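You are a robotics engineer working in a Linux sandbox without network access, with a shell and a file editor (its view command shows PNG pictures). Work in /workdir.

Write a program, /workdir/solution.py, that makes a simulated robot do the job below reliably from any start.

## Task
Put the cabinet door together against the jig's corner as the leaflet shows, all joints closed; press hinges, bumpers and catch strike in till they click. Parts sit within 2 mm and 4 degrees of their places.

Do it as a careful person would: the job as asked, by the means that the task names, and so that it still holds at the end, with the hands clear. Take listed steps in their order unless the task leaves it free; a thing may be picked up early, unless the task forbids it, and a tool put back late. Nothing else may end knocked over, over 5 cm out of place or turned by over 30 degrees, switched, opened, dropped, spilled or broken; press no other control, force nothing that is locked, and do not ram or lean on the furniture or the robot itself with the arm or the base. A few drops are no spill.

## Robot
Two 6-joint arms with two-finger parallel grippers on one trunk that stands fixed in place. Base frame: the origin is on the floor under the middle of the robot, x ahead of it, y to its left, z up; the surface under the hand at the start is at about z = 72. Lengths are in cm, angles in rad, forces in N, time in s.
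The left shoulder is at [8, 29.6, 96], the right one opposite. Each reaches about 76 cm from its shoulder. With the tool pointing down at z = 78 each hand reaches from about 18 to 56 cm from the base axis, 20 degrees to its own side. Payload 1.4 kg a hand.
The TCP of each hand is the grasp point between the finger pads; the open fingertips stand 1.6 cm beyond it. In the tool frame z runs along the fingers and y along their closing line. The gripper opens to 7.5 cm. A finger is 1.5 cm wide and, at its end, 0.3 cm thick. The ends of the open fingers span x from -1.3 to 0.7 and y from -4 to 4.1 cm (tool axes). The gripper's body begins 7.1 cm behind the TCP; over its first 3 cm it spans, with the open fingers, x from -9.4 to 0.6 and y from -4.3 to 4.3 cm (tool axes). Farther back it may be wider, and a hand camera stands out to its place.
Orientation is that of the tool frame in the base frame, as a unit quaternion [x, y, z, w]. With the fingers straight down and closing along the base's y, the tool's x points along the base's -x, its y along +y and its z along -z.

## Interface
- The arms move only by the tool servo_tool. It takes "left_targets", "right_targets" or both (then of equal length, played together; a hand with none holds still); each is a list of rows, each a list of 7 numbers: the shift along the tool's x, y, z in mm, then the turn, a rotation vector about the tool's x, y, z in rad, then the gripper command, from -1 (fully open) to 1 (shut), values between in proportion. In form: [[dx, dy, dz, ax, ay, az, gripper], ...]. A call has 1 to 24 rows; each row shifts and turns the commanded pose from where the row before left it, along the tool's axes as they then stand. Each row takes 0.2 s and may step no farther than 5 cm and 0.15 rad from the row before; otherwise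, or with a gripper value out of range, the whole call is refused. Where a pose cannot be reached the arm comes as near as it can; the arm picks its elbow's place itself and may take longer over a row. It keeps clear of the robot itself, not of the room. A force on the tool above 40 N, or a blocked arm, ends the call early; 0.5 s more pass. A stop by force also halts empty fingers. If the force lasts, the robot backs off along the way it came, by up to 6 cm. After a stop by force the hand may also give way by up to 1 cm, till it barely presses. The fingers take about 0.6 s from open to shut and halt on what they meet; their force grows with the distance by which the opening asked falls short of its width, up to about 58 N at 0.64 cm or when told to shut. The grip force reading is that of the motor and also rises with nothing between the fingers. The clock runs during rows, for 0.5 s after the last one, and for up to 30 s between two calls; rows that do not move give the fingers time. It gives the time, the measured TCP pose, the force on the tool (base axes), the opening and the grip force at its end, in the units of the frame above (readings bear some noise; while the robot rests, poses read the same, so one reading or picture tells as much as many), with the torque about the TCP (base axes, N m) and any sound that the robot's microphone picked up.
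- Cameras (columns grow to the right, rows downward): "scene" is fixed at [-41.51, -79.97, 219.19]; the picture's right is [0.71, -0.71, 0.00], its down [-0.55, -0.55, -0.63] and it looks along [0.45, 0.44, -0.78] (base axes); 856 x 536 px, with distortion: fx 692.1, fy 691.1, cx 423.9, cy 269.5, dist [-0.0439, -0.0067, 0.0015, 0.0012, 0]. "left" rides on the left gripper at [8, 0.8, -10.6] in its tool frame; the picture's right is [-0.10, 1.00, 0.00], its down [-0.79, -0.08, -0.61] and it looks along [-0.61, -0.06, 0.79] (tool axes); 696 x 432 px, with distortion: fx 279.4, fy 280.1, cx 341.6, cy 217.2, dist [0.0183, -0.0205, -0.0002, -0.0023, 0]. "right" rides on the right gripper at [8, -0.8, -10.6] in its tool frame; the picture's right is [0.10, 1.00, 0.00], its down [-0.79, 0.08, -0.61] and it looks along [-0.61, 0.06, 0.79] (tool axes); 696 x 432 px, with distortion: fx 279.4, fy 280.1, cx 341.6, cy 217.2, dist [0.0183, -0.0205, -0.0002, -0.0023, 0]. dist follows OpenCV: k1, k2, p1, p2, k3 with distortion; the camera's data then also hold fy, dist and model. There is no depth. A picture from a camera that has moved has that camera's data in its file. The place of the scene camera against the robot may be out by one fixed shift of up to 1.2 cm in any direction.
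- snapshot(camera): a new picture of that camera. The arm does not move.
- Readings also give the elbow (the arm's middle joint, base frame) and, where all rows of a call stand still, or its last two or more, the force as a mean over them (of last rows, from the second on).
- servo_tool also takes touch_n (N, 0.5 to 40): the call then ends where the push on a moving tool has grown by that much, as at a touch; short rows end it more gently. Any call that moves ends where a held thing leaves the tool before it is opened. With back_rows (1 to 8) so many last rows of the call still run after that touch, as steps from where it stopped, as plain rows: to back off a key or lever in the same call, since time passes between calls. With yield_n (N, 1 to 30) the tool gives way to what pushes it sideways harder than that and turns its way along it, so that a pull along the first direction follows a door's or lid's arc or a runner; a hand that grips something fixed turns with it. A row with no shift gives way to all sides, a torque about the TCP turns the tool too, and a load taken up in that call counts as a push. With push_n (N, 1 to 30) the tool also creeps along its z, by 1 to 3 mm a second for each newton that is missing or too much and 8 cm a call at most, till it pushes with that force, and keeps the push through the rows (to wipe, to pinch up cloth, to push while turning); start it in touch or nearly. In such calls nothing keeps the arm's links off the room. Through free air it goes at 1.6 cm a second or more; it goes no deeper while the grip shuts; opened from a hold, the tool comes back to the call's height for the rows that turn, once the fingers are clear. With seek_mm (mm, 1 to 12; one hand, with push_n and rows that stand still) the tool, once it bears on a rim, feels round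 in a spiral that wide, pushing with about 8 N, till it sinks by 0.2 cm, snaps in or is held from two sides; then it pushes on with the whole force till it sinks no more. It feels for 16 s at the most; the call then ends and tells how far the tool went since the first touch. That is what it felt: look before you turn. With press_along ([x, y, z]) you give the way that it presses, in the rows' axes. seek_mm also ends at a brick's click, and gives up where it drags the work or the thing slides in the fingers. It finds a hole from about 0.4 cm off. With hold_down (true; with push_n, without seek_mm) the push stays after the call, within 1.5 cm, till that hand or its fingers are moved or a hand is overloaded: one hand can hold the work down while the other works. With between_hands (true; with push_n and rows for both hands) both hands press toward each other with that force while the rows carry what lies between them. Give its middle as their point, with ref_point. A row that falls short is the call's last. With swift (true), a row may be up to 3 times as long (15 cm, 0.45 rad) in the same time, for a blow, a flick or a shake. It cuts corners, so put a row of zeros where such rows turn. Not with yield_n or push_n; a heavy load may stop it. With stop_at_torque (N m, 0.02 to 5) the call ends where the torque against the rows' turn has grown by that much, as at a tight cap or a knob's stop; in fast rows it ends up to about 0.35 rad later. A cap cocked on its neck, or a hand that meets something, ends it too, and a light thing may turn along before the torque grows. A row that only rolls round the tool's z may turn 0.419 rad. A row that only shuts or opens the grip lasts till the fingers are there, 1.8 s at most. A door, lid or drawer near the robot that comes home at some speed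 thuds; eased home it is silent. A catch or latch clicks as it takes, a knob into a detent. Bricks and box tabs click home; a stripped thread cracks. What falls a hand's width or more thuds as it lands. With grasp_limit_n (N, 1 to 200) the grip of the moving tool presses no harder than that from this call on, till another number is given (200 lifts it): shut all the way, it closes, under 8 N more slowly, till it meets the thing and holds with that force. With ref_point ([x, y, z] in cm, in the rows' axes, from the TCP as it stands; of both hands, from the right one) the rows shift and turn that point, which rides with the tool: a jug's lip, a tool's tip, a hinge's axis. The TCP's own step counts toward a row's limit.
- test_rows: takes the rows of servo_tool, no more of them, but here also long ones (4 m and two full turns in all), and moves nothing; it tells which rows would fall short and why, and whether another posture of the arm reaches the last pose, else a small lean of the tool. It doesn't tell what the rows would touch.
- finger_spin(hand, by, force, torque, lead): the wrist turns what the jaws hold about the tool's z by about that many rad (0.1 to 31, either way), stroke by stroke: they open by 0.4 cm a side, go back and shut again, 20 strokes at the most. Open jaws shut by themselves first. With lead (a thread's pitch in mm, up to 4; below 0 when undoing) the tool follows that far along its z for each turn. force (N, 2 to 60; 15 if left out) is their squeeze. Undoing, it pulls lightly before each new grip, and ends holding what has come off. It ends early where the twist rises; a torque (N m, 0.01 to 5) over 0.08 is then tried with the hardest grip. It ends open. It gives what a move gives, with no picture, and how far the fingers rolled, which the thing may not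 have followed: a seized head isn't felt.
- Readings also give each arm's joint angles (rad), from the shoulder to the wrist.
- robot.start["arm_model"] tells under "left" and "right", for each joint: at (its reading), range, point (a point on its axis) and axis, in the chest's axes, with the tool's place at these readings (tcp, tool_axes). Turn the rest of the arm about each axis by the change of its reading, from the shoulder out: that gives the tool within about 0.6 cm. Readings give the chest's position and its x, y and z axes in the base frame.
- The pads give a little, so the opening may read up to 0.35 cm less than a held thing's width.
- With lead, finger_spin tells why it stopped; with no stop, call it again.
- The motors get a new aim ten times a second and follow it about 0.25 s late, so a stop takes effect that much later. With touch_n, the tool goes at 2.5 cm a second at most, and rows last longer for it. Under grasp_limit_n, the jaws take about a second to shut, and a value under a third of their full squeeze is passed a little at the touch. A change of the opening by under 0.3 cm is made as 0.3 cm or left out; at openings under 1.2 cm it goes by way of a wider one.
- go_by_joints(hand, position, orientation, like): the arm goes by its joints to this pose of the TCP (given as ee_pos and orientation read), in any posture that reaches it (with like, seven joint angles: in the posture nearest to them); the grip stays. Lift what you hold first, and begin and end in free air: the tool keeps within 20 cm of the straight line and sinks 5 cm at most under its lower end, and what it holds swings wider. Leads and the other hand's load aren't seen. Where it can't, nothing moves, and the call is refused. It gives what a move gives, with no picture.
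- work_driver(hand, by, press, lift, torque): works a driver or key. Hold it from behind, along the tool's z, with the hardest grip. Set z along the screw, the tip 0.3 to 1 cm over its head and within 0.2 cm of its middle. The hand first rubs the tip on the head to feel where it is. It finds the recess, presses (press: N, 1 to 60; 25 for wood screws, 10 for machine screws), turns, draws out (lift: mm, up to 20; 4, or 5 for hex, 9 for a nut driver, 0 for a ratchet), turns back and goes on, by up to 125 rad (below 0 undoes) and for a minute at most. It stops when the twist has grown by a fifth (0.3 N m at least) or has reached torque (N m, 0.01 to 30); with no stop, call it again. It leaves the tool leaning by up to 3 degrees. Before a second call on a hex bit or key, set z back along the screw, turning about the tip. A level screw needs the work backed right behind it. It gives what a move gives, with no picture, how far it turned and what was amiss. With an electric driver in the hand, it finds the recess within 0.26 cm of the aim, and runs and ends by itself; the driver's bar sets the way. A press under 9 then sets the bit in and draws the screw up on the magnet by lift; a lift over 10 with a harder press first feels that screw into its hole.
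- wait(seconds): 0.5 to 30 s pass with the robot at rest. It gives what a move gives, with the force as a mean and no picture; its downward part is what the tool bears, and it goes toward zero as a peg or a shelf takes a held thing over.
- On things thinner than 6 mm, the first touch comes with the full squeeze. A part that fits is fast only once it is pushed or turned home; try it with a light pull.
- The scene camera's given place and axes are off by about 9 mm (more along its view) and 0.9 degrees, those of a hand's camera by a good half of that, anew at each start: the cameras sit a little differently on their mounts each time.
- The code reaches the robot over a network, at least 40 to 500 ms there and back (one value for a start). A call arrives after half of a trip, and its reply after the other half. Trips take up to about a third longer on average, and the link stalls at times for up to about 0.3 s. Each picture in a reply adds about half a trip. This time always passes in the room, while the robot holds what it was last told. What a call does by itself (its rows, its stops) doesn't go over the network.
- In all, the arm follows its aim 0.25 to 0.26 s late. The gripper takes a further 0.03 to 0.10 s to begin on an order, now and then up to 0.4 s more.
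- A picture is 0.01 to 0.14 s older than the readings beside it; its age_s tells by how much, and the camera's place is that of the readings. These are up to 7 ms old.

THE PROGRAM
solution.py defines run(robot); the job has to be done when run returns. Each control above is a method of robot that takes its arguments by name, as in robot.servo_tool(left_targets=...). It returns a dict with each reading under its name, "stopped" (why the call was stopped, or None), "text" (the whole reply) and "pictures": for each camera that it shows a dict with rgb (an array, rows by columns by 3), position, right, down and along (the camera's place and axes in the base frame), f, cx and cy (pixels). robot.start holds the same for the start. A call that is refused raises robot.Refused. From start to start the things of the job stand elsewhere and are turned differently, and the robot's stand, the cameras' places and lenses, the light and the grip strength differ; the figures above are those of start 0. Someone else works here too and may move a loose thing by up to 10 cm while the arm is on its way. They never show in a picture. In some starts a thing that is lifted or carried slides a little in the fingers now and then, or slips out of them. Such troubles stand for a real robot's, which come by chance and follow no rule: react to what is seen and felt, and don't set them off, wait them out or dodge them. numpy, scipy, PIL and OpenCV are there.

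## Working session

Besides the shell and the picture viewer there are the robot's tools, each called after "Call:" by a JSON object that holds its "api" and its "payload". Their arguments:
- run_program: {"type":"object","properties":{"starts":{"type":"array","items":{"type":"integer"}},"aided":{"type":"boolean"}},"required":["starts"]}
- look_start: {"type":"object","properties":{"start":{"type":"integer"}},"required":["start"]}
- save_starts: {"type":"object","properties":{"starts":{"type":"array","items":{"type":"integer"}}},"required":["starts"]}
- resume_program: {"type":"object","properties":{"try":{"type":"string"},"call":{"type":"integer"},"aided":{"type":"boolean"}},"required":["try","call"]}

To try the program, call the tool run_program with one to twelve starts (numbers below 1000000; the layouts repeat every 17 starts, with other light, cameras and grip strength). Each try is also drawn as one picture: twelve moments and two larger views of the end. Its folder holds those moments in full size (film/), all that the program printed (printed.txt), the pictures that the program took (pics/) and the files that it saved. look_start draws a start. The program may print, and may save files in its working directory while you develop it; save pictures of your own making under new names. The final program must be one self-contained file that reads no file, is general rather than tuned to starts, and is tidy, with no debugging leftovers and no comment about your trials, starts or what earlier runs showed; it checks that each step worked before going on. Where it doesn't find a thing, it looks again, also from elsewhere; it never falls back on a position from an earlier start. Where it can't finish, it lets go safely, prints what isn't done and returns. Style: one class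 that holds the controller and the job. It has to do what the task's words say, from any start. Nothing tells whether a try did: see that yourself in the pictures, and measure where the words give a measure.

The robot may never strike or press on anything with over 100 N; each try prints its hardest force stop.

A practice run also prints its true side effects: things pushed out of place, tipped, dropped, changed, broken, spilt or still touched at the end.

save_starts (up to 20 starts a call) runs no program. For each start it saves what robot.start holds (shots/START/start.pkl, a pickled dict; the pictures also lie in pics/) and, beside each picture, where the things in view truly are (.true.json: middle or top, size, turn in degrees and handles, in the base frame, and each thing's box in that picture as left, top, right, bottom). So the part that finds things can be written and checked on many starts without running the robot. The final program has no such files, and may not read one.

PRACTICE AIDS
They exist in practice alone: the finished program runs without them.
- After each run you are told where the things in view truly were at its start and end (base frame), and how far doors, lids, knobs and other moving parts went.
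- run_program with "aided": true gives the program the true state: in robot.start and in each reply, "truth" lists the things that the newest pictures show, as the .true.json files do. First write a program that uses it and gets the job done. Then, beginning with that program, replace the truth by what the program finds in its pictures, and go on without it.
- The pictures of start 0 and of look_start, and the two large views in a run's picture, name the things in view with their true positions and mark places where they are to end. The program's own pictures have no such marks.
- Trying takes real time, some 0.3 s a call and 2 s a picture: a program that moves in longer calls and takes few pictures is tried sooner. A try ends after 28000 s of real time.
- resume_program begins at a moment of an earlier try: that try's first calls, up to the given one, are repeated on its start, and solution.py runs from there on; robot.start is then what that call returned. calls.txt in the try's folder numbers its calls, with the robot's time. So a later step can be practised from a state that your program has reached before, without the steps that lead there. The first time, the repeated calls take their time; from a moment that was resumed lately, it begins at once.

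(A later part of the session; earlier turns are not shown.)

Call:
{"api": "run_program", "payload": {"starts": [85,86,88,89,90,91,99,100,101]}}

```text
start 85: the program ran to its end; ended at 2238 s after 1236 calls; force stops 1, the hardest at 43 N; side effects: none; picture: runs/042_start85/film.png
truly, at the start (base frame, cm): hinge stile middle [38.8, 39.2, 72.9], turned 3.0 degrees; catch stile middle [31.6, 28.3, 72.9], turned 0.0 degrees; door rail middle [28.1, 50.5, 72.9], turned -85.0 degrees; door rail middle [45.5, 49.9, 72.9], turned -103.0 degrees; door plank middle [28.6, -12.9, 73.2], turned -4.0 degrees; door plank middle [30.5, -19.7, 73.2], turned 0.0 degrees; door plank middle [31.7, -27.5, 73.2], turned 4.0 degrees; cup hinge middle [29.8, -36.6, 73.1], turned -143.0 degrees; cup hinge middle [61.8, -20.2, 73.1], turned 139.0 degrees; press-in bumper middle [47.2, -26.2, 72.7], turned 37.0 degrees; catch strike middle [50.4, -36.7, 72.9], turned -87.0 degrees; press-in bumper middle [46.3, -13.3, 72.7], turned 46.0 degrees; leg socket middle [27.5, -48.5, 74.0], turned -97.0 degrees; leg socket middle [36.5, -48.5, 74.0], turned -82.0 degrees; cabinet leg middle [45.2, -39.8, 75.7], turned -90.0 degrees; cabinet leg middle [45.2, -46.2, 75.7], turned -90.0 degrees
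truly, at the end (base frame, cm): hinge stile middle [44.0, 10.0, 73.5], turned -90.0 degrees; catch stile middle [26.5, 10.0, 73.5], turned -90.0 degrees; door rail middle [35.2, 21.5, 73.5], turned -90.0 degrees; door rail middle [35.2, -1.5, 73.5], turned 90.0 degrees; door plank middle [30.9, 10.1, 73.5], turned 90.0 degrees; door plank middle [35.4, 10.1, 73.5], turned 90.0 degrees; door plank middle [39.8, 10.0, 73.5], turned 90.0 degrees; cup hinge middle [44.5, 18.0, 77.3], turned -90.0 degrees; cup hinge middle [44.5, 2.0, 77.3], turned -90.0 degrees; press-in bumper middle [25.5, 21.5, 74.6], turned 34.0 degrees; catch strike middle [25.5, 10.0, 74.5], turned 175.0 degrees; press-in bumper middle [25.5, -1.5, 74.6], turned -52.0 degrees; leg socket middle [27.5, -48.5, 74.0], turned -97.0 degrees; leg socket middle [27.5, -57.5, 74.0], turned -85.0 degrees; leg socket middle [36.5, -48.5, 74.0], turned -82.0 degrees; leg socket middle [36.5, -57.5, 74.0], turned -93.0 degrees
[-0.05  0.2  -0.03  0.    0.    0.  ] [-21.39 -24.94   1.87]
[2108]  press 6 [-0.01  0.08  0.3 ] [-0.8, 0.4, 7.2]
[2110]  press 12 [0.06 0.04 0.25] [-0.8, -0.9, 15.5]
[2111]  press 18 [0.08 0.04 0.23] [-1.0, -0.7, 21.3]
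  [2112.4] TEXT heard: snap
[2112]  press 24 [ 0.02 -0.04  0.06] [-1.2, -0.1, 25.7]
CHECKPOINT h5 call 1175 t 2117.8
  cpu 317 rss 288
[2136]   anchor 0.62 [-0.04  0.04 -0.03  0.27  0.25 -0.02]
[2136]   anchor 0.85 [ 0.04  0.09 -0.06  0.33  0.12  0.13]
[2136]   fit catch stile 0.67 0.67 [ 0.16 -0.35  0.    0.    0.    0.  ] [-20.15 -13.99   0.95]
[2136]  push hinge stile [0. 1. 0.] left cost 3.9 tool [ 0.26 -0.   -0.97] [-0.  1. -0.] aside 0 travel 0.00
[2156]  pushed [-0.08 -0.04 -0.12  0.    0.01 -0.  ]
[2162]   anchor 0.91 [ 0.02 -0.09 -0.04  0.19 -0.11 -0.06]
[2162]   fit hinge stile 0.84 0.84 [-0.07 -0.02  0.    0.    0.    0.01] [ -2.82 -14.02   0.95]
[2162]  push catch stile [0. 1. 0.] left cost 5.1 tool [-0.26 -0.   -0.97] [-0.  1. -0.] aside 0 travel -0.01
[2175]  pushed [-0.25 -0.14 -0.11 -0.01  0.   -0.  ]
[2180]   anchor 0.92 [-0.08  0.05  0.08 -0.03  0.    0.01]
[2180]   fit catch stile 0.87 0.87 [-0.09 -0.09  0.    0.    0.    0.  ] [-20.24 -14.08   0.95]
[2180]  push catch stile [1. 0. 0.] left cost 7.4 tool [ 0.   -0.5  -0.87] [-0.    0.87 -0.5 ] aside 0 travel -0.01
[2201]  pushed [-0.06  0.08  0.09 -0.01  0.01  0.  ]
[2207]   anchor 0.73 [-0.07 -0.07 -0.05  0.06 -0.06  0.15]
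[2207]   fit catch stile 0.81 0.81 [-0.07 -0.48  0.    0.    0.   -0.01] [-20.31 -14.56   0.95]
[2220]   anchor 0.91 [ 0.05  0.04 -0.02 -0.09 -0.24 -0.1 ]
[2220]   anchor 0.93 [-0.06  0.15  0.    0.38  0.36 -0.15]
[2220]   fit rail 0.93 0.93 [-0.11  0.03  0.    0.    0.    0.  ] [-11.61 -25.57   0.95]
[2220] SEATED hinge stile [-0.07 -0.02  0.    0.    0.    0.33]
[2220] SEATED hinge stile [-0.07 -0.02  0.    0.    0.    0.33]
[2220] SEATED rail [-0.11  0.03  0.    0.    0.    0.15]
[2220] SEATED rail [-0.11  0.03  0.    0.    0.    0.15]
[2220] SEATED catch stile [-0.06 -0.56  0.    0.    0.   -0.37]
[2230]   anchor 0.74 [-0.07  0.07 -0.03 -0.03 -0.   -0.02]
[2230]   anchor 0.93 [ 0.03  0.09 -0.01  0.02 -0.03  0.13]
[2230]   fit catch stile 0.97 0.97 [0.09 0.53 0.   0.   0.   0.01] [-20.22 -14.03   0.95]
[2230] SEATED catch stile [ 0.03 -0.03  0.    0.    0.   -0.02]
The door is together, and its hardware has clicked in.
CHECKPOINT end call 1234 t 2232.6
  cpu 330 rss 288








































END cpu 330 wall 5117 home hrrppphhbbcc

start 86: the program ran to its end; ended at 2377 s after 1172 calls; force stops 0; side effects: none; picture: runs/042_start86/film.png
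truly, at the start (base frame, cm): hinge stile middle [51.3, 36.0, 72.9], turned -2.0 degrees; catch stile middle [42.4, 25.1, 72.9], turned 1.0 degrees; door rail middle [35.7, 44.1, 72.9], turned -91.0 degrees; door rail middle [57.6, 45.2, 72.9], turned -79.0 degrees; door plank middle [40.5, -17.2, 73.2], turned 0.0 degrees; door plank middle [40.5, -24.7, 73.2], turned 0.0 degrees; door plank middle [37.6, -36.2, 72.8], turned -1.0 degrees; cup hinge middle [53.7, -20.7, 75.9], turned -89.0 degrees; cup hinge middle [54.9, -33.9, 73.1], turned -153.0 degrees; press-in bumper middle [51.3, 1.3, 73.3], turned 81.0 degrees; catch strike middle [72.1, -31.2, 72.9], turned -58.0 degrees; press-in bumper middle [49.5, -44.7, 72.7], turned 82.0 degrees; leg socket middle [37.5, -53.5, 74.0], turned -97.0 degrees; leg socket middle [46.5, -53.5, 74.0], turned -82.0 degrees; leg socket middle [37.5, -62.5, 74.0], turned -85.0 degrees; cabinet leg middle [55.2, -44.8, 75.7], turned -90.0 degrees
truly, at the end (base frame, cm): hinge stile middle [54.0, 5.0, 73.5], turned -90.0 degrees; catch stile middle [36.5, 5.0, 73.5], turned -90.0 degrees; door rail middle [45.2, 16.5, 73.5], turned -90.0 degrees; door rail middle [45.2, -6.5, 73.5], turned 90.0 degrees; door plank middle [45.2, 5.1, 73.5], turned 90.0 degrees; door plank middle [49.7, 5.1, 73.5], turned 90.0 degrees; door plank middle [40.7, 5.1, 73.5], turned 90.0 degrees; cup hinge middle [54.5, 13.0, 77.3], turned -90.0 degrees; cup hinge middle [54.5, -3.0, 77.3], turned -90.0 degrees; press-in bumper middle [35.5, 16.5, 74.6], turned 53.0 degrees; catch strike middle [35.5, 5.0, 74.5], turned 14.0 degrees; press-in bumper middle [35.5, -6.5, 74.6], turned -119.0 degrees; leg socket middle [37.5, -53.5, 74.0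], turned -97.0 degrees; leg socket middle [37.5, -62.5, 74.0], turned -85.0 degrees; leg socket middle [46.5, -53.5, 74.0], turned -82.0 degrees; leg socket middle [46.5, -62.5, 74.0], turned -93.0 degrees
1] [-20.4  -14.12   1.06]
[2235]   fit bumper 0.6 0.45 [0.08 0.15 0.01 0.   0.   0.  ] [-21.23 -25.36   1.91]
[2242]  press 6 [-0.06  0.03  0.31] [0.2, 1.0, 9.3]
[2244]  press 12 [ 0.03 -0.01  0.26] [-1.8, 0.0, 15.9]
  [2245.6] TEXT heard: snap
[2246]  press 18 [-0.08  0.18  0.2 ] [-0.6, 0.2, 21.1]
CHECKPOINT h5 call 1117 t 2251.3
  cpu 310 rss 321
[2270]   anchor 0.96 [ 0.1   0.11  0.04 -0.02  0.39 -0.05]
[2270]   anchor 0.69 [ 0.1  -0.01 -0.04 -0.21 -0.22  0.65]
[2270]   fit catch stile 0.88 0.88 [-0.08 -0.01  0.    0.    0.   -0.01] [-20.42 -14.02   0.95]
[2270]  push hinge stile [0. 1. 0.] right cost 5.2 tool [ 0.31  0.19 -0.93] [-0.93  0.25 -0.26] aside 0 travel 0.14
[2292]  pushed [ 0.1   0.26  0.    0.   -0.01  0.  ]
[2298]   anchor 0.39 [-0.02 -0.02  0.13 -0.16  0.01  0.09]
[2298]   fit hinge stile 0.86 0.86 [-0.02  0.02  0.    0.    0.    0.  ] [ -2.77 -13.98   0.95]
[2298]  push catch stile [0. 1. 0.] right cost 2.6 tool [-0.07  0.25 -0.97] [-0.97 -0.26 -0.  ] aside 0 travel 0.02
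[2312]  pushed [ 0.09 -0.03 -0.01 -0.   -0.   -0.  ]
[2319]   anchor 0.90 [ 0.01 -0.06  0.18 -0.27  0.48 -0.09]
[2319]   fit catch stile 0.7 0.7 [0.12 0.12 0.   0.   0.   0.01] [-20.29 -13.9    0.95]
[2319]  push catch stile [1. 0. 0.] right cost 5.1 tool [ 0.26  0.48 -0.84] [-0.   -0.87 -0.5 ] aside 0 travel 0.04
[2336]  pushed [ 0.14 -0.28 -0.03 -0.01 -0.   -0.01]
[2342]   anchor 0.89 [ 0.07 -0.02  0.04 -0.32  0.6  -0.11]
[2342]   fit catch stile 0.54 0.54 [0.06 0.09 0.   0.   0.   0.  ] [-20.19 -13.81   0.95]
[2356]   anchor 0.94 [ 0.1   0.04  0.06  0.05  0.51 -0.15]
[2356]   anchor 0.93 [ 0.03  0.12  0.22 -0.27 -0.04 -0.17]
[2356]   fit catch stile 0.95 0.95 [ 0.05 -0.09  0.    0.    0.    0.  ] [-20.2  -13.99   0.95]
[2368]   anchor 0.94 [ 0.05  0.15  0.19  0.05 -0.01 -0.17]
[2368]   anchor 0.78 [-0.05 -0.23  0.25 -0.27  0.23 -0.21]
[2368]   consensus 0.54>0.54
[2368]   fit rail 0.54 0.54 [0. 0. 0. 0. 0. 0.] [-11.5  -25.6    0.95]
[2368] SEATED hinge stile [-0.02  0.02  0.    0.    0.    0.07]
[2368] SEATED hinge stile [-0.02  0.02  0.    0.    0.    0.07]
[2368] SEATED rail [0.   0.   0.   0.   0.   0.22]
[2368] SEATED rail [0.   0.   0.   0.   0.   0.22]
[2368] SEATED catch stile [ 0.05  0.01  0.    0.    0.   -0.01]
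[2368] SEATED catch stile [ 0.05  0.01  0.    0.    0.   -0.01]
The door is together, and its hardware has clicked in.
CHECKPOINT end call 1170 t 2370.6
  cpu 323 rss 321








































END cpu 323 wall 5218 home hcrrppphbbch

start 88: the program ran to its end; ended at 1752 s after 876 calls; force stops 24, the hardest at 40 N; side effects: none; picture: runs/042_start88/film.png
truly, at the start (base frame, cm): hinge stile middle [52.5, 35.6, 72.9], turned 2.0 degrees; catch stile middle [47.9, 26.5, 72.9], turned 3.0 degrees; door rail middle [43.9, 45.6, 72.9], turned -95.0 degrees; door rail middle [63.2, 44.6, 72.9], turned -104.0 degrees; door plank middle [52.4, -17.3, 73.2], turned -4.0 degrees; door plank middle [47.7, -24.5, 73.2], turned 1.0 degrees; door plank middle [44.1, -31.8, 73.2], turned -1.0 degrees; cup hinge middle [75.8, -37.7, 73.1], turned -41.0 degrees; cup hinge middle [50.2, -40.2, 73.1], turned -87.0 degrees; press-in bumper middle [47.6, -3.1, 73.3], turned 150.0 degrees; catch strike middle [74.0, -23.3, 72.9], turned -67.0 degrees; press-in bumper middle [59.4, -35.9, 72.7], turned 161.0 degrees; leg socket middle [42.5, -53.5, 74.0], turned -97.0 degrees; leg socket middle [51.5, -53.5, 74.0], turned -82.0 degrees; leg socket middle [42.5, -62.5, 74.0], turned -85.0 degrees; leg socket middle [51.5, -62.5, 74.0], turned -93.0 degrees
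truly, at the end (base frame, cm): hinge stile middle [59.0, 5.0, 73.5], turned -90.0 degrees; catch stile middle [41.5, 5.0, 73.5], turned -90.0 degrees; door rail middle [50.2, 16.5, 73.5], turned -90.0 degrees; door rail middle [50.2, -6.9, 73.5], turned 90.0 degrees; door plank middle [54.6, 5.1, 73.5], turned 90.0 degrees; door plank middle [45.7, 5.1, 73.5], turned 90.0 degrees; door plank middle [50.2, 5.0, 73.5], turned 90.0 degrees; cup hinge middle [75.9, -37.7, 73.1], turned -39.0 degrees; cup hinge middle [59.5, 13.0, 77.3], turned -90.0 degrees; press-in bumper middle [37.6, -36.8, 72.7], turned -30.0 degrees; catch strike middle [74.0, -23.3, 72.9], turned -67.0 degrees; press-in bumper middle [59.4, -35.9, 72.7], turned 161.0 degrees; leg socket middle [42.5, -53.5, 74.0], turned -97.0 degrees; leg socket middle [42.5, -62.5, 74.0], turned -85.0 degrees; leg socket middle [51.5, -53.5, 74.0], turned -82.0 degrees; leg socket middle [51.5, -62.5, 74.0], turned -93.0 degrees
); the commanded pose is now the measured one
[1642] STOPPED stopped in row 3 (right hand): the force on the tool passed its limit at 40 N (the readings are from after the stop); the commanded pose is now the measured one
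  [1644.8] TEXT stopped in row 5 (right hand): the force on the tool passed its limit at 40 N (the readings are from after the stop); the commanded pose is now the measured one
[1645] STOPPED stopped in row 5 (right hand): the force on the tool passed its limit at 40 N (the readings are from after the stop); the commanded pose is now the measured one
[1646] FAILED RuntimeError("the fingers don't get round the hinge")
[1671] again hinge 0.9 [ 16.17 -54.86   1.25]
[1671] plan hinge r 92.8 = 34.4+4.1+4.1+50.1 stage [-21.5  11.3   1.3] -0.3 z [ 0.66 -0.29 -0.69] [ 0.2   0.7  -0.68] cam -0.7 -0.7 w 1.25 1.9 
  [1681.7] TEXT stopped (right hand): the force on the tool passed its limit at 40 N (the readings are from after the stop); the commanded pose is now the measured one
[1682] restless 4.335285457729391
[1683] restless 0.5647123161398232
[1684] restless 0.7526619427073489
[1685]   fit hinge 0.16 0.33 [ 0.21  0.54 -0.01 -0.03  0.04  0.02] [ 16.37 -54.32   1.38]
[1695] OFF [-1.55 -0.08 -2.61  0.01  0.08 -0.  ] True
[1710] again hinge 0.87 [ 16.   -54.6    1.57]
[1716]   fit hinge 0.81 0.69 [ 0.35  0.17 -0.19  0.    0.02  0.05] [ 16.34 -54.43   1.38]
[1736]  closed 0.09 [-0.27  0.04 -0.31  0.    0.01  0.  ]
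[1737] FAILED RuntimeError('the fingers missed the hinge')
Not done: the fingers missed the hinge. Still to be fitted: hinge, bumper, bumper, catch strike.
CHECKPOINT x call 870 t 1738.6
  cpu 290 rss 346
   hinge stile [ -2.75 -14.     0.95] z [0. 0. 1.] yaw 90
   catch stile [-20.25 -14.     0.95] z [0. 0. 1.] yaw 90
   rail [-11.5  -25.6    0.95] z [0. 0. 1.] yaw -90
   rail [-11.5   -2.5    0.95] z [0. 0. 1.] yaw 90
   plank [-11.58 -14.     0.92] z [0. 0. 1.] yaw 90
   plank [-15.9  -14.     0.92] z [0. 0. 1.] yaw 90
   plank [ -7.25 -14.     0.92] z [0. 0. 1.] yaw 90
   block [  5.67 -44.34   0.15] z [0. 0. 1.] yaw 89
   hinge [ 14.76 -56.49   0.65] z [-0.59 -0.76 -0.27] yaw 142
   hinge [-2.26 -6.    4.6 ] z [0. 0. 1.] yaw 90
   bumper [-24.27 -55.55   0.1 ] z [-0.5  -0.87  0.  ] yaw 150
   bumper [ -2.21 -54.76   0.02] z [ 0.96 -0.3   0.  ] yaw -107
   catch strike [ 12.55 -42.12   0.37] z [0. 0. 1.] yaw 92
CHECKPOINT end call 873 t 1743.5
  cpu 290 rss 346








































END cpu 290 wall 3909 home hcrrppph

start 89: the program ran to its end; ended at 2355 s after 1238 calls; force stops 1, the hardest at 40 N; side effects: none; picture: runs/042_start89/film.png
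truly, at the start (base frame, cm): hinge stile middle [43.1, 30.7, 72.9], turned 2.0 degrees; catch stile middle [38.0, 22.1, 72.9], turned -2.0 degrees; door rail middle [33.3, 40.7, 72.9], turned -83.0 degrees; door rail middle [52.1, 40.5, 72.9], turned 106.0 degrees; door plank middle [34.8, -21.8, 73.2], turned -1.0 degrees; door plank middle [44.2, -30.1, 73.0], turned -2.0 degrees; door plank middle [34.7, -36.8, 73.2], turned 0.0 degrees; cup hinge middle [59.1, -43.4, 73.1], turned -97.0 degrees; cup hinge middle [34.6, -45.8, 73.1], turned 81.0 degrees; press-in bumper middle [68.4, -24.5, 72.7], turned -149.0 degrees; catch strike middle [42.0, -16.1, 73.5], turned -56.0 degrees; press-in bumper middle [34.8, -9.0, 73.3], turned 141.0 degrees; door leaflet middle [63.4, 2.5, 85.3], turned -90.0 degrees; cabinet leg middle [50.2, -49.8, 75.7], turned -90.0 degrees
truly, at the end (base frame, cm): hinge stile middle [49.0, 0.0, 73.5], turned -90.0 degrees; catch stile middle [31.5, 0.0, 73.5], turned -90.0 degrees; door rail middle [40.2, 11.5, 73.5], turned -90.0 degrees; door rail middle [40.2, -11.5, 73.5], turned 90.0 degrees; door plank middle [35.9, 0.1, 73.5], turned 90.0 degrees; door plank middle [44.8, 0.1, 73.5], turned 90.0 degrees; door plank middle [40.3, 0.0, 73.5], turned 90.0 degrees; cup hinge middle [49.5, 8.0, 77.3], turned -90.0 degrees; cup hinge middle [49.5, -8.0, 77.3], turned -90.0 degrees; press-in bumper middle [30.5, -11.5, 74.6], turned -97.0 degrees; catch strike middle [30.5, 0.0, 74.5], turned -58.0 degrees; press-in bumper middle [30.5, 11.5, 74.6], turned -35.0 degrees; leg socket middle [32.5, -58.5, 74.0], turned -97.0 degrees; leg socket middle [41.5, -58.5, 74.0], turned -82.0 degrees; leg socket middle [32.5, -67.5,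 74.0], turned -85.0 degrees; cabinet leg middle [50.2, -49.8, 75.7], turned -90.0 degrees
0.    0.    0.  ] [-21.39 -25.25   1.88]
[2230]  press 6 [0.12 0.09 0.31] [-0.5, -0.3, 8.8]
[2231]  press 12 [0.16 0.04 0.29] [-0.6, 0.7, 13.6]
[2233]  press 18 [0.2  0.09 0.24] [-1.2, 0.1, 20.6]
  [2234.2] TEXT heard: snap
[2234]  press 24 [0.08 0.   0.09] [-0.8, 1.0, 25.3]
CHECKPOINT h5 call 1180 t 2240.0
  cpu 338 rss 434
[2253]   anchor 0.87 [-0.02  0.08 -0.06 -0.4   0.06 -0.06]
[2253]   anchor 0.76 [-0.1  -0.04  0.11 -0.34 -0.38  0.2 ]
[2253]   fit catch stile 0.98 0.98 [ 0.13 -0.08  0.    0.    0.   -0.  ] [-20.27 -14.     0.95]
[2253]  push hinge stile [0. 1. 0.] right cost 3.0 tool [ 0. -0. -1.] [-0.  1. -0.] aside 0 travel 0.13
[2270]  pushed [ 0.1   0.08  0.33 -0.   -0.   -0.  ]
[2276]   anchor 0.92 [ 0.17  0.05 -0.08  0.23  0.03  0.09]
[2276]   fit hinge stile 0.84 0.84 [-0.03 -0.01  0.    0.    0.    0.  ] [ -2.78 -14.01   0.95]
[2276]  push catch stile [0. 1. 0.] right cost 2.8 tool [-0.35  0.09 -0.93] [-0.48  0.84  0.26] aside 0 travel 0.00
[2292]  pushed [ 0.16  0.1  -0.01  0.   -0.   -0.  ]
[2298]   anchor 0.93 [ 0.01  0.14  0.07 -0.09 -0.02  0.02]
[2298]   fit catch stile 0.9 0.9 [-0.04 -0.04  0.    0.    0.    0.  ] [-20.31 -14.04   0.95]
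[2298]  push catch stile [1. 0. 0.] right cost 5.6 tool [ 0.25 -0.07 -0.97] [-0.26 -0.97 -0.  ] aside 0 travel 0.06
[2317]  pushed [0.01 0.23 0.14 0.   0.01 0.  ]
[2323]   anchor 0.56 [-0.06  0.1   0.03 -0.19 -0.05 -0.19]
[2323]   fit catch stile 0.56 0.56 [ 0.14 -0.02  0.    0.    0.    0.  ] [-20.11 -14.06   0.95]
[2335]   anchor 0.93 [-0.04  0.11  0.   -0.43  0.12 -0.12]
[2335]   anchor 0.80 [-0.04 -0.01  0.2  -0.24 -0.06 -0.25]
[2335]   fit catch stile 0.96 0.96 [ 0.07  0.02  0.    0.    0.   -0.  ] [-20.18 -14.01   0.95]
[2346]   anchor 0.94 [-0.04  0.16  0.16 -0.01  0.02 -0.05]
[2346]   anchor 0.73 [ 0.03 -0.26  0.15 -0.16  0.16 -0.14]
[2346]   consensus 0.57>0.57
[2346]   fit rail 0.57 0.57 [ 0.04 -0.02  0.    0.    0.    0.  ] [-11.46 -25.62   0.95]
[2346] SEATED hinge stile [-0.03 -0.01  0.    0.    0.    0.15]
[2346] SEATED hinge stile [-0.03 -0.01  0.    0.    0.    0.15]
[2346] SEATED rail [ 0.04 -0.02  0.    0.    0.    0.23]
[2346] SEATED rail [ 0.04 -0.02  0.    0.    0.    0.23]
[2346] SEATED catch stile [ 0.07 -0.01  0.    0.    0.   -0.01]
[2346] SEATED catch stile [ 0.07 -0.01  0.    0.    0.   -0.01]
The door is together, and its hardware has clicked in.
CHECKPOINT end call 1236 t 2348.7
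  cpu 350 rss 434








































END cpu 351 wall 5205 home hcrppphhbcrb

start 90: the program ran to its end; ended at 2220 s after 1010 calls; force stops 0; side effects: none; picture: runs/042_start90/film.png
truly, at the start (base frame, cm): hinge stile middle [34.5, 45.0, 72.9], turned 0.0 degrees; catch stile middle [31.2, 36.0, 72.9], turned 177.0 degrees; door rail middle [31.5, 55.8, 72.9], turned -94.0 degrees; door rail middle [50.1, 54.7, 72.9], turned 79.0 degrees; door plank middle [29.8, -7.5, 73.2], turned 4.0 degrees; door plank middle [31.9, -15.3, 73.2], turned -4.0 degrees; door plank middle [32.9, -24.9, 73.2], turned 2.0 degrees; cup hinge middle [52.6, -30.9, 73.1], turned -86.0 degrees; cup hinge middle [56.7, -16.1, 73.1], turned -161.0 degrees; press-in bumper middle [40.5, 12.1, 73.3], turned -69.0 degrees; catch strike middle [24.3, -34.4, 72.9], turned 96.0 degrees; press-in bumper middle [47.0, -16.0, 72.7], turned 165.0 degrees; leg socket middle [27.5, -43.5, 74.0], turned -97.0 degrees; leg socket middle [36.5, -43.5, 74.0], turned -82.0 degrees; cabinet leg middle [45.2, -34.8, 75.7], turned -90.0 degrees; cabinet leg middle [45.2, -41.2, 75.7], turned -90.0 degrees
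truly, at the end (base frame, cm): hinge stile middle [44.0, 15.0, 73.5], turned -90.0 degrees; catch stile middle [26.5, 15.0, 73.5], turned -90.0 degrees; door rail middle [35.2, 26.5, 73.5], turned -90.0 degrees; door rail middle [35.2, 3.5, 73.5], turned 90.0 degrees; door plank middle [30.9, 15.1, 73.5], turned -90.0 degrees; door plank middle [35.3, 15.1, 73.5], turned 90.0 degrees; door plank middle [39.8, 15.1, 73.5], turned 90.0 degrees; cup hinge middle [44.5, 23.0, 77.3], turned -90.0 degrees; cup hinge middle [44.5, 7.0, 77.3], turned -90.0 degrees; press-in bumper middle [25.5, 26.5, 74.6], turned 66.0 degrees; catch strike middle [25.5, 15.0, 74.5], turned 57.0 degrees; press-in bumper middle [25.5, 3.5, 74.6], turned -106.0 degrees; leg socket middle [27.5, -52.5, 74.0], turned -85.0 degrees; leg socket middle [27.5, -43.5, 74.0], turned -97.0 degrees; leg socket middle [36.5, -52.5, 74.0], turned -93.0 degrees; leg socket middle [36.5, -43.5, 74.0], turned -82.0 degrees
0.26  0.32 -0.01] -0.02
[2041]  swept [ 0.45  0.12 -0.47] 0.44
[2047]  fingertips 1 [ 0.    0.26 -0.97] 4.9
[2054]   fit catch stile 0.89 0.89 [ 0.08  0.13 -0.05  0.    0.   -0.  ] [-20.18 -13.85   0.9 ]
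[2054]   fit bumper 1.01 0.82 [-0.05  0.14 -0.03  0.    0.    0.  ] [-21.29 -25.34   1.87]
[2064]  press 6 [-0.02  0.03  0.34] [-0.8, -1.0, 9.6]
[2066]  press 12 [0.02 0.07 0.33] [0.8, 0.7, 14.7]
  [2068.0] TEXT heard: snap
[2068]  press 18 [0.13 0.02 0.22] [-0.2, 0.2, 21.8]
CHECKPOINT h5 call 945 t 2074.5
  cpu 272 rss 300
[2098]   anchor 0.91 [ 0.12  0.06  0.05  0.01  0.24 -0.23]
[2098]   anchor 0.54 [-0.02  0.01 -0.02  0.16  0.22  0.37]
[2098]   fit catch stile 0.93 0.93 [ 0.08  0.01  0.    0.    0.   -0.  ] [-20.19 -13.97   0.95]
[2098]  push hinge stile [0. 1. 0.] left cost 2.7 tool [ 0.26 -0.   -0.97] [-0.  1. -0.] aside 0 travel 0.00
[2128]  pushed [ 0.06 -0.14  0.06 -0.01 -0.    0.  ]
[2134]   anchor 0.91 [ 0.09 -0.07 -0.01  0.1  -0.1   0.01]
[2134]   fit hinge stile 0.83 0.83 [-0.03 -0.01  0.    0.    0.    0.  ] [ -2.78 -14.01   0.95]
[2134]  push catch stile [0. 1. 0.] left cost 4.0 tool [-0.26 -0.   -0.97] [-0.  1. -0.] aside 0 travel -0.03
[2158]  pushed [ 0.05 -0.2  -0.06 -0.   -0.   -0.  ]
[2164]   anchor 0.94 [-0.    0.01  0.06 -0.01 -0.04  0.06]
[2164]   fit catch stile 0.85 0.85 [-0.08 -0.07  0.    0.    0.    0.01] [-20.27 -14.05   0.95]
[2164]  push catch stile [1. 0. 0.] left cost 5.2 tool [ 0.07 -0.25 -0.97] [-0.25  0.93 -0.26] aside 0 travel 0.02
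[2187]  pushed [-0.27 -0.1  -0.02 -0.    0.02 -0.01]
[2194]   anchor 0.68 [ 0.01 -0.05  0.    0.18 -0.02  0.57]
[2194]   fit catch stile 0.6 0.6 [ 0.   -0.1   0.    0.    0.   -0.01] [-20.27 -14.15   0.95]
[2203] restless 0.11445523142259578
[2210]   anchor 0.94 [ 0.12  0.01 -0.02 -0.12 -0.17  0.01]
[2210]   anchor 0.84 [ 0.08 -0.14  0.11 -0.1  -0.25  0.02]
[2210]   fit rail 0.79 0.79 [-0.04  0.06  0.    0.    0.    0.  ] [-11.54 -25.54   0.95]
[2210] SEATED hinge stile [-0.03 -0.01  0.    0.    0.    0.15]
[2210] SEATED hinge stile [-0.03 -0.01  0.    0.    0.    0.15]
[2210] SEATED rail [-0.04  0.06  0.    0.    0.    0.02]
[2210] SEATED rail [-0.04  0.06  0.    0.    0.    0.02]
[2210] SEATED catch stile [-0.02 -0.15  0.    0.    0.   -0.51]
[2210] SEATED catch stile [-0.02 -0.15  0.    0.    0.   -0.51]
The door is together, and its hardware has clicked in.
CHECKPOINT end call 1008 t 2212.8
  cpu 281 rss 300








































END cpu 282 wall 4881 home hcrppphhbbcr

start 91: the program ran to its end; ended at 983 s after 506 calls; force stops 0; side effects: none; picture: runs/042_start91/film.png
truly, at the start (base frame, cm): hinge stile middle [31.1, 29.3, 72.9], turned -179.0 degrees; catch stile middle [32.2, 19.9, 72.9], turned 3.0 degrees; door rail middle [31.8, 37.9, 72.9], turned -85.0 degrees; door rail middle [53.0, 33.6, 72.9], turned -26.0 degrees; door plank middle [31.7, -22.1, 73.2], turned 7.0 degrees; door plank middle [30.0, -30.8, 73.2], turned -1.0 degrees; door plank middle [31.8, -39.5, 73.2], turned 9.0 degrees; cup hinge middle [60.3, -46.0, 73.1], turned 62.0 degrees; cup hinge middle [53.6, -43.4, 73.1], turned 157.0 degrees; press-in bumper middle [46.5, -37.9, 72.7], turned -100.0 degrees; catch strike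 middle [28.3, -2.2, 73.5], turned -2.0 degrees; press-in bumper middle [58.5, -22.0, 72.7], turned -6.0 degrees; door leaflet middle [58.4, 2.5, 85.3], turned -90.0 degrees; cabinet leg middle [45.2, -49.8, 75.7], turned -90.0 degrees; cabinet leg middle [45.2, -56.2, 75.7], turned -90.0 degrees; leg socket middle [36.5, -58.5, 74.0], turned -82.0 degrees
truly, at the end (base frame, cm): hinge stile middle [44.0, 0.0, 73.5], turned -90.0 degrees; catch stile middle [32.2, 19.9, 72.9], turned 3.0 degrees; door rail middle [35.2, 11.5, 73.5], turned -90.0 degrees; door rail middle [53.0, 33.6, 72.9], turned -26.0 degrees; door plank middle [30.3, -18.8, 72.9], turned 0.0 degrees; door plank middle [39.7, 0.0, 73.5], turned 90.0 degrees; door plank middle [35.3, 0.1, 73.5], turned 90.0 degrees; cup hinge middle [60.3, -46.0, 73.1], turned 62.0 degrees; cup hinge middle [53.6, -43.4, 73.1], turned 157.0 degrees; press-in bumper middle [46.5, -37.9, 72.7], turned -100.0 degrees; catch strike middle [22.8, 34.4, 72.9], turned 44.0 degrees; press-in bumper middle [58.5, -22.0, 72.7], turned -6.0 degrees; leg socket middle [27.5, -58.5, 74.0], turned -97.0 degrees; leg socket middle [36.5, -58.5, 74.0], turned -82.0 degrees; cabinet leg middle [45.2, -49.8, 75.7], turned -90.0 degrees; leg socket middle [27.5, -67.5, 74.0], turned -85.0 degrees
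05  0.03  0.01]
[912]   consensus 0.06>0.06
[912]   slid 0.06>0.16 [-2.27 -0.86  0.39 -0.02 -0.05 -0.06]
[912]   fit plank 0.06 0.06 [ 0.13 -0.2   0.   -0.    0.    0.03] [-17.48 -31.5    0.65]
[912] find plank 0.98 [-16.38 -32.87   0.28] [0.01 0.33 0.94]
[912] find plank 0.38 [-20.42 -32.85   0.28] [0.01 0.34 0.94]
[912] find plank 0.33 [-25.12 -32.67   0.02] [-0.04  0.33  0.94]
[912] find plank 0.28 [-11.73 -32.85   0.18] [0.02 0.34 0.94]
[912]  loosen [inf inf inf inf inf inf] []
[912] FAILED RuntimeError('no hand gets at the plank')
[926]   fit plank 0.85 0.85 [-0.04 -0.1   0.    0.   -0.   -0.  ] [-16.42 -32.96   0.49]
[926]  loosen [inf inf inf inf inf inf] []
[926] FAILED RuntimeError('no hand gets at the plank')
[938]   fit plank 0.82 0.82 [-0.01 -0.03  0.    0.    0.   -0.  ] [-16.43 -33.     0.49]
[938]  loosen [inf inf inf inf inf inf] []
[938] FAILED RuntimeError('no hand gets at the plank')
[950]   fit plank 0.8 0.8 [-0.01  0.04  0.    0.   -0.    0.  ] [-16.45 -32.95   0.49]
[950]  loosen [inf inf inf inf inf inf] []
[950] FAILED RuntimeError('no hand gets at the plank')
[961]   fit plank 0.85 0.85 [ 0.02 -0.02  0.   -0.   -0.   -0.  ] [-16.43 -32.97   0.49]
[961]  loosen [inf inf inf inf inf inf] []
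[961] FAILED RuntimeError('no hand gets at the plank')
[973]   fit plank 0.8 0.8 [-0. -0.  0. -0. -0.  0.] [-16.43 -32.97   0.49]
[973]  loosen [inf inf inf inf inf inf] []
[973] FAILED RuntimeError('no hand gets at the plank')
Not done: no hand gets at the plank. Still to be fitted: catch stile, rail, plank, hinge, hinge, bumper, bumper, catch strike.
CHECKPOINT x call 503 t 975.9
  cpu 210 rss 345
   hinge stile [ -2.75 -14.     0.95] z [0. 0. 1.] yaw 90
   catch stile [-14.58   5.88   0.35] z [0. 0. 1.] yaw -178
   rail [-11.5   -2.5    0.95] z [0. 0. 1.] yaw 90
   rail [ 6.16 19.48  0.35] z [0. 0. 1.] yaw 154
   plank [-11.58 -14.     0.92] z [0. 0. 1.] yaw 90
   plank [ -7.25 -14.     0.92] z [0. 0. 1.] yaw 90
   block [  5.92 -44.42   0.15] z [0. 0. 1.] yaw 89
   hinge [ 13.56 -59.85   0.69] z [ 0.85 -0.44 -0.29] yaw -117
   hinge [  6.99 -57.37   0.8 ] z [ 0.36  0.9  -0.26] yaw -22
   bumper [ 11.81 -35.93  -0.01] z [-1.    0.01  0.  ] yaw 89
   bumper [ -0.14 -51.88   0.13] z [0.31 0.95 0.  ] yaw -18
   catch strike [-23.98  20.5    0.3 ] z [0. 0. 1.] yaw -180
   plank [-16.43 -32.97   0.49] z [0.01 0.33 0.94] yaw 180
CHECKPOINT end call 504 t 977.0
  cpu 210 rss 345








































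END cpu 211 wall 2274 home hrpp

start 99: the program ran to its end; ended at 2029 s after 1157 calls; force stops 0; side effects: none; picture: runs/042_start99/film.png
truly, at the start (base frame, cm): hinge stile middle [37.3, 41.1, 72.9], turned -2.0 degrees; catch stile middle [37.4, 32.4, 72.9], turned 1.0 degrees; door rail middle [35.0, 51.5, 72.9], turned -92.0 degrees; door rail middle [59.7, 50.3, 72.9], turned -78.0 degrees; door plank middle [37.7, -11.2, 73.2], turned 4.0 degrees; door plank middle [37.0, -20.7, 73.2], turned 2.0 degrees; door plank middle [38.6, -31.2, 72.8], turned 4.0 degrees; cup hinge middle [66.0, -25.9, 73.1], turned -140.0 degrees; cup hinge middle [64.1, -16.4, 73.1], turned -112.0 degrees; press-in bumper middle [38.4, 9.9, 73.3], turned -80.0 degrees; catch strike middle [51.7, -21.9, 72.9], turned -156.0 degrees; press-in bumper middle [49.0, 5.5, 73.3], turned -125.0 degrees; leg socket middle [41.5, -48.5, 74.0], turned -82.0 degrees; cabinet leg middle [50.2, -39.8, 75.7], turned -90.0 degrees; cabinet leg middle [50.2, -46.2, 75.7], turned -90.0 degrees; leg socket middle [32.5, -48.5, 74.0], turned -97.0 degrees
truly, at the end (base frame, cm): hinge stile middle [49.0, 10.0, 73.5], turned -90.0 degrees; catch stile middle [31.5, 10.0, 73.5], turned -90.0 degrees; door rail middle [40.2, 21.5, 73.5], turned -90.0 degrees; door rail middle [40.2, -1.6, 73.5], turned 90.0 degrees; door plank middle [35.8, 10.1, 73.5], turned 90.0 degrees; door plank middle [40.3, 10.1, 73.5], turned 90.0 degrees; door plank middle [44.7, 10.0, 73.5], turned 90.0 degrees; cup hinge middle [49.5, 2.0, 77.3], turned -90.0 degrees; cup hinge middle [49.5, 18.0, 77.3], turned -90.0 degrees; press-in bumper middle [30.5, -1.5, 74.6], turned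 -50.0 degrees; catch strike middle [30.5, 10.0, 74.5], turned -112.0 degrees; press-in bumper middle [30.5, 21.5, 74.6], turned 48.0 degrees; leg socket middle [32.5, -48.5, 74.0], turned -97.0 degrees; leg socket middle [32.5, -57.5, 74.0], turned -85.0 degrees; leg socket middle [41.5, -48.5, 74.0], turned -82.0 degrees; leg socket middle [41.5, -57.5, 74.0], turned -93.0 degrees
3 [ 0.09  0.09 -0.03  0.04  0.46 -0.27]
[1897]   anchor 0.50 [-0.27 -0.01  0.04 -0.08  0.12  0.12]
[1897]   fit catch stile 0.64 0.64 [ 0.17 -0.28  0.    0.    0.   -0.  ] [-20.25 -14.     0.95]
[1897]  push hinge stile [0. 1. 0.] left cost 3.3 tool [ 0.5  -0.   -0.87] [-0.  1. -0.] aside 0 travel 0.00
[1920]  pushed [ 0.11 -0.08 -0.18 -0.01  0.    0.  ]
[1926]   anchor 0.89 [-0.   -0.07 -0.02  0.   -0.19 -0.17]
[1926]   fit hinge stile 0.84 0.84 [ 0. -0.  0.  0.  0. -0.] [ -2.75 -14.     0.95]
[1926]  push catch stile [0. 1. 0.] left cost 4.2 tool [ 0. -0. -1.] [-0.  1. -0.] aside 0 travel -0.00
[1939]  pushed [ 0.19 -0.12 -0.26 -0.01 -0.01 -0.  ]
[1945]   anchor 0.91 [ 0.08 -0.01  0.06 -0.03 -0.18 -0.1 ]
[1945]   fit catch stile 0.86 0.86 [-0.09 -0.05  0.    0.    0.    0.01] [-20.34 -14.05   0.95]
[1945]  push catch stile [1. 0. 0.] left cost 3.6 tool [ 0.19 -0.31 -0.93] [ 0.25  0.93 -0.26] aside 0 travel 0.09
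[1966]  pushed [-0.07 -0.19 -0.01 -0.01 -0.   -0.  ]
[1971]   anchor 0.48 [-0.22  0.27  0.21  0.07  0.18  0.09]
[1971]   fit catch stile 0.91 0.91 [ 0.22  0.11  0.    0.    0.   -0.  ] [-20.09 -13.94   0.95]
[1990]   anchor 0.93 [-0.06  0.07  0.06  0.1  -0.14 -0.21]
[1990]   anchor 0.78 [ 0.16 -0.07 -0.07 -0.07  0.16 -0.35]
[1990]   fit rail 0.66 0.66 [-0.06 -0.17  0.    0.    0.    0.01] [-11.56 -25.77   0.95]
[1990]  push rail [0. 1. 0.] right cost 2.6 tool [-0.07  0.25 -0.97] [-0.97 -0.26 -0.  ] aside 0 travel 0.17
[2004]   anchor 0.86 [ 0.02 -0.09  0.22 -0.39  0.66 -0.16]
[2006]   short 0.06 [-0.    0.02  0.14]
[2007]   short -0.04 [0.12 0.06 0.17]
[2011]   anchor 0.85 [ 0.07 -0.03  0.17 -0.34  0.5  -0.21]
[2011]   fit rail 0.33 0.33 [ 0.   -0.06  0.    0.    0.    0.06] [-11.55 -25.66   0.95]
[2020]   anchor 0.89 [-0.02  0.16 -0.09 -0.11  0.2  -0.58]
[2020]   anchor 0.90 [ 0.09  0.09  0.11 -0.13  0.08  0.22]
[2020]   fit rail 0.75 0.75 [-0.07  0.02  0.    0.    0.   -0.01] [-11.62 -25.58   0.95]
[2020] SEATED hinge stile [ 0.   -0.    0.    0.    0.   -0.02]
[2020] SEATED hinge stile [ 0.   -0.    0.    0.    0.   -0.02]
[2020] SEATED rail [-0.12  0.02  0.    0.    0.   -0.03]
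[2020] SEATED rail [-0.12  0.02  0.    0.    0.   -0.03]
[2020] SEATED catch stile [ 0.16  0.06  0.    0.    0.   -0.14]
[2020] SEATED catch stile [ 0.16  0.06  0.    0.    0.   -0.14]
The door is together, and its hardware has clicked in.
CHECKPOINT end call 1155 t 2022.3
  cpu 318 rss 303








































END cpu 318 wall 4696 home hcppprhhbbcr

start 100: the program ran to its end; ended at 3153 s after 1647 calls; force stops 3, the hardest at 44 N; side effects: none; picture: runs/042_start100/film.png
truly, at the start (base frame, cm): hinge stile middle [39.9, 51.1, 72.9], turned 0.0 degrees; catch stile middle [38.1, 40.7, 72.9], turned 6.0 degrees; door rail middle [30.0, 59.5, 72.9], turned -98.0 degrees; door rail middle [50.9, 60.8, 72.9], turned 77.0 degrees; door plank middle [36.5, -3.4, 73.2], turned 0.0 degrees; door plank middle [36.5, -10.5, 73.2], turned -1.0 degrees; door plank middle [34.7, -17.5, 73.2], turned 2.0 degrees; cup hinge middle [66.4, -18.9, 73.1], turned -69.0 degrees; cup hinge middle [36.2, -27.6, 73.1], turned -151.0 degrees; press-in bumper middle [54.0, -1.9, 72.7], turned -46.0 degrees; catch strike middle [49.7, -7.3, 72.9], turned 100.0 degrees; press-in bumper middle [34.4, 17.0, 73.3], turned -112.0 degrees; leg socket middle [32.5, -38.5, 74.0], turned -97.0 degrees; leg socket middle [41.5, -38.5, 74.0], turned -82.0 degrees; leg socket middle [32.5, -47.5, 74.0], turned -85.0 degrees; leg socket middle [41.5, -47.5, 74.0], turned -93.0 degrees
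truly, at the end (base frame, cm): hinge stile middle [48.4, 19.9, 73.5], turned -92.0 degrees; catch stile middle [30.8, 20.0, 73.5], turned -91.0 degrees; door rail middle [39.9, 31.4, 73.5], turned -91.0 degrees; door rail middle [39.3, 8.4, 73.5], turned 88.0 degrees; door plank middle [44.0, 19.9, 73.5], turned -92.0 degrees; door plank middle [39.5, 20.0, 73.5], turned -92.0 degrees; door plank middle [35.0, 20.0, 73.5], turned -92.0 degrees; cup hinge middle [48.6, 11.9, 77.4], turned -91.0 degrees; cup hinge middle [49.2, 27.9, 77.3], turned -92.0 degrees; press-in bumper middle [30.1, 31.5, 74.6], turned 5.0 degrees; catch strike middle [29.8, 20.0, 74.5], turned 108.0 degrees; press-in bumper middle [35.1, -11.9, 72.7], turned 1.0 degrees; cabinet leg middle [50.2, -29.8, 75.7], turned -90.0 degrees; leg socket middle [32.5, -38.5, 74.0], turned -97.0 degrees; leg socket middle [41.5, -38.5, 74.0], turned -82.0 degrees; cabinet leg middle [50.2, -36.2, 75.7], turned -90.0 degrees
 0.    0.02 -0.02  0.01 -0.    0.  ] [-16.5  -46.05   2.98]
[3081]  in hand True 1.28 [ 1.14 -0.    1.06]
[3089]  put -0.08 [ 0.01  0.02 -0.08 -0.   -0.    0.  ]
[3094] plan bumper r 19.4 = 2.5+2.1+14.8+0.0 GOAL [-22.3 -25.6   2.3] 1.0 z [ 0.   -0.61 -0.79] [-0.37  0.7  -0.61] cam 0.6 -0.8 w 1.4 0.6 
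[3115]   fit bumper 0.18 0.23 [ 0.03  0.09  0.   -0.    0.   -0.22] [-16.49 -46.03   0.1 ]
[3125] again bumper 0.24 [-16.33 -45.98   0.03]
[3125] find bumper 0.94 [-16.61 -45.33   0.14] [0.02 1.   0.  ]
[3125] find bumper 0.0 [-10.88 -45.98   0.9 ] [-0.25 -0.97  0.  ]
[3125] find bumper 0.0 [-22.18 -47.2    0.24] [0. 0. 1.]
[3125] find bumper 0.0 [-10.95 -38.85   0.12] [-0.82  0.57  0.  ]
[3125] plan bumper r 19.4 = 2.6+2.1+14.8+0.0 GOAL [-22.3 -25.6   2.3] 1.0 z [-0.01 -0.61 -0.79] [-0.37  0.7  -0.61] cam 0.6 -0.8 w 1.4 1.1 
[3137]   fit bumper 0.73 0.55 [-0.04  0.08  0.    0.   -0.    0.01] [-16.65 -45.25   0.14]
[3152]  ground -0.14239696119298628
Traceback (most recent call last):
  File "/workdir/dev/devrun.py", line 93, in whole
    try: j.run()
         ~~~~~^^
  File "/workdir/dev/door.py", line 2275, in run
    self.fit_hardware()
    ~~~~~~~~~~~~~~~~~^^
  File "/workdir/dev/door.py", line 2220, in fit_hardware
    self.attempt(self.mount, *fittings[-1])
    ~~~~~~~~~~~~^^^^^^^^^^^^^^^^^^^^^^^^^^^
  File "/workdir/dev/door.py", line 2128, in attempt
    return step(thing, *details)
  File "/workdir/dev/door.py", line 2185, in mount
    step = self.fetch(thing, pose([[0, 0, 0 if thing.kind is HINGE else 0.4]]) @ stile.pose @ pose(seat), np.zeros(1))
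  File "/workdir/dev/door.py", line 1823, in fetch
    elif self.pick(thing, step):
         ~~~~~~~~~^^^^^^^^^^^^^
  File "/workdir/dev/door.py", line 1758, in pick
    self.confirm(thing, [self.snapshot(arm), *[view] * bool(view)], loose(0.4, 0.05, 0, 10 * (abs(thing.pose[2, 2]) < 0.9)))
                         ~~~~~~~~~~~~~^^^^^
  File "/workdir/dev/devrun.py", line 66, in s
    v=snap(self,arm)
  File "/workdir/dev/door.py", line 1331, in snapshot
    self.rest(arm)
    ~~~~~~~~~^^^^^
  File "/workdir/dev/door.py", line 1324, in rest
    self.read(self.robot.wait(seconds=0.5))
              ~~~~~~~~~~~~~~~^^^^^^^^^^^^^
  File "/workdir/dev/devrun.py", line 17, in g
    if time.time()-T0>LIMIT[0]: LIMIT[0]=1e9; raise Late
                                              ^^^^^^^^^^
devrun.Late
CHECKPOINT crash call 1647 t 3152.7








































END cpu 387 wall 7508 home crpprhhchpb

start 101: the program ran to its end; ended at 2057 s after 1142 calls; force stops 0; side effects: none; picture: runs/042_start101/film.png
truly, at the start (base frame, cm): hinge stile middle [38.4, 41.8, 72.9], turned 0.0 degrees; catch stile middle [38.2, 31.4, 72.9], turned -3.0 degrees; door rail middle [30.7, 49.9, 72.9], turned -101.0 degrees; door rail middle [61.8, 45.6, 72.9], turned -118.0 degrees; door plank middle [34.9, -12.4, 73.2], turned -6.0 degrees; door plank middle [35.1, -21.1, 73.2], turned 0.0 degrees; door plank middle [32.7, -30.2, 73.1], turned -3.0 degrees; cup hinge middle [67.4, -15.3, 73.1], turned -12.0 degrees; cup hinge middle [51.0, -30.5, 73.1], turned 121.0 degrees; press-in bumper middle [34.3, -36.8, 72.7], turned -22.0 degrees; catch strike middle [44.2, -1.6, 73.5], turned -160.0 degrees; press-in bumper middle [48.9, -18.5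, 72.7], turned -41.0 degrees; door leaflet middle [63.4, 12.5, 85.3], turned -90.0 degrees; cabinet leg middle [50.2, -39.8, 75.7], turned -90.0 degrees; leg socket middle [32.5, -48.5, 74.0], turned -97.0 degrees
truly, at the end (base frame, cm): hinge stile middle [49.0, 10.0, 73.5], turned -90.0 degrees; catch stile middle [31.5, 10.0, 73.5], turned -90.0 degrees; door rail middle [40.2, 21.5, 73.5], turned -90.0 degrees; door rail middle [40.2, -1.4, 73.5], turned 90.0 degrees; door plank middle [35.8, 10.1, 73.5], turned 91.0 degrees; door plank middle [40.2, 10.1, 73.5], turned 91.0 degrees; door plank middle [44.7, 10.1, 73.5], turned 91.0 degrees; cup hinge middle [49.5, 2.0, 77.3], turned -90.0 degrees; cup hinge middle [49.5, 18.0, 77.3], turned -90.0 degrees; press-in bumper middle [30.5, 21.5, 74.6], turned 48.0 degrees; catch strike middle [30.5, 10.0, 74.5], turned 154.0 degrees; press-in bumper middle [30.5, -1.5, 74.6], turned -52.0 degrees; leg socket middle [32.5, -48.5, 74.0], turned -97.0 degrees; leg socket middle [32.5, -57.5, 74.0], turned -85.0 degrees; leg socket middle [41.5, -48.5, 74.0], turned -82.0 degrees; leg socket middle [41.5, -57.5, 74.0], turned -93.0 degrees
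y [0.26 0.97 0.  ] turn [ 0.94 -1.16 -0.03]
[1911]  touched 0.24 [-0.11  0.5  -0.01] 0.00
[1915]  swept [ 0.49  0.31 -0.52] 0.52
[1920]  fingertips 1 [-0.13  0.22 -0.97] 4.3
[1926]   fit catch stile 0.88 0.88 [ 0.22 -0.18  0.13  0.    0.   -0.  ] [-20.25 -14.08   1.08]
[1926]   fit bumper 0.86 0.64 [-0.01  0.14 -0.02  0.    0.    0.  ] [-21.47 -25.26   1.88]
[1936]  press 6 [-0.08  0.03  0.18] [-0.1, -0.7, 7.8]
  [1937.4] TEXT heard: snap
[1937]  press 12 [-0.06  0.05  0.09] [0.2, 0.0, 13.0]
CHECKPOINT h5 call 1084 t 1942.4
  cpu 309 rss 324
[1962]   anchor 0.84 [ 0.02  0.01  0.09 -0.03  0.4  -0.09]
[1962]   anchor 0.70 [ 0.05  0.1  -0.04  0.05  0.14  0.03]
[1962]   fit catch stile 0.98 0.98 [ 0.2  -0.11  0.    0.    0.   -0.  ] [-20.26 -14.02   0.95]
[1962]  push hinge stile [0. 1. 0.] left cost 3.7 tool [ 0.5  -0.   -0.87] [-0.  1. -0.] aside 0 travel 0.00
[1986]  pushed [-0.14 -0.06 -0.16 -0.    0.   -0.  ]
[1992]   anchor 0.90 [ 0.04 -0.04  0.02  0.02 -0.24 -0.25]
[1992]   fit hinge stile 0.85 0.85 [-0.04 -0.01  0.    0.    0.    0.  ] [ -2.79 -14.01   0.95]
[1992]  push catch stile [0. 1. 0.] left cost 4.6 tool [ 0. -0. -1.] [-0.  1. -0.] aside 0 travel 0.02
[2006]  pushed [ 0.07 -0.12 -0.06 -0.01 -0.   -0.  ]
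[2012]   anchor 0.91 [ 0.03  0.03  0.08 -0.12 -0.22 -0.16]
[2012]   fit catch stile 0.86 0.86 [-0.03 -0.04  0.    0.    0.    0.01] [-20.29 -14.05   0.95]
[2012]  push catch stile [1. 0. 0.] left cost 4.1 tool [ 0.26 -0.48 -0.84] [-0.    0.87 -0.5 ] aside 0 travel 0.04
[2029]  pushed [0.02 0.1  0.01 0.   0.   0.  ]
[2034]   anchor 0.87 [ 0.08 -0.01 -0.04  0.02  0.13 -0.05]
[2034]   fit catch stile 0.64 0.64 [-0.09 -0.2   0.    0.    0.   -0.01] [-20.34 -14.25   0.95]
[2048]   anchor 0.91 [-0.04  0.09  0.01 -0.21 -0.12 -0.08]
[2048]   anchor 0.80 [ 0.01 -0.17  0.1   0.01 -0.11 -0.09]
[2048]   consensus 0.55>0.55
[2048]   fit rail 0.55 0.55 [-0.    0.22  0.    0.    0.    0.  ] [-11.5  -25.38   0.95]
[2048] SEATED hinge stile [-0.04 -0.01  0.    0.    0.    0.14]
[2048] SEATED hinge stile [-0.04 -0.01  0.    0.    0.    0.14]
[2048] SEATED rail [-0.    0.22  0.    0.    0.    0.13]
[2048] SEATED rail [-0.    0.22  0.    0.    0.    0.13]
[2048] SEATED catch stile [-0.09 -0.25  0.    0.    0.   -0.25]
[2048] SEATED catch stile [-0.09 -0.25  0.    0.    0.   -0.25]
The door is together, and its hardware has clicked in.
CHECKPOINT end call 1140 t 2049.7
  cpu 319 rss 324








































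END cpu 319 wall 4783 home hcrrppphbbch
```

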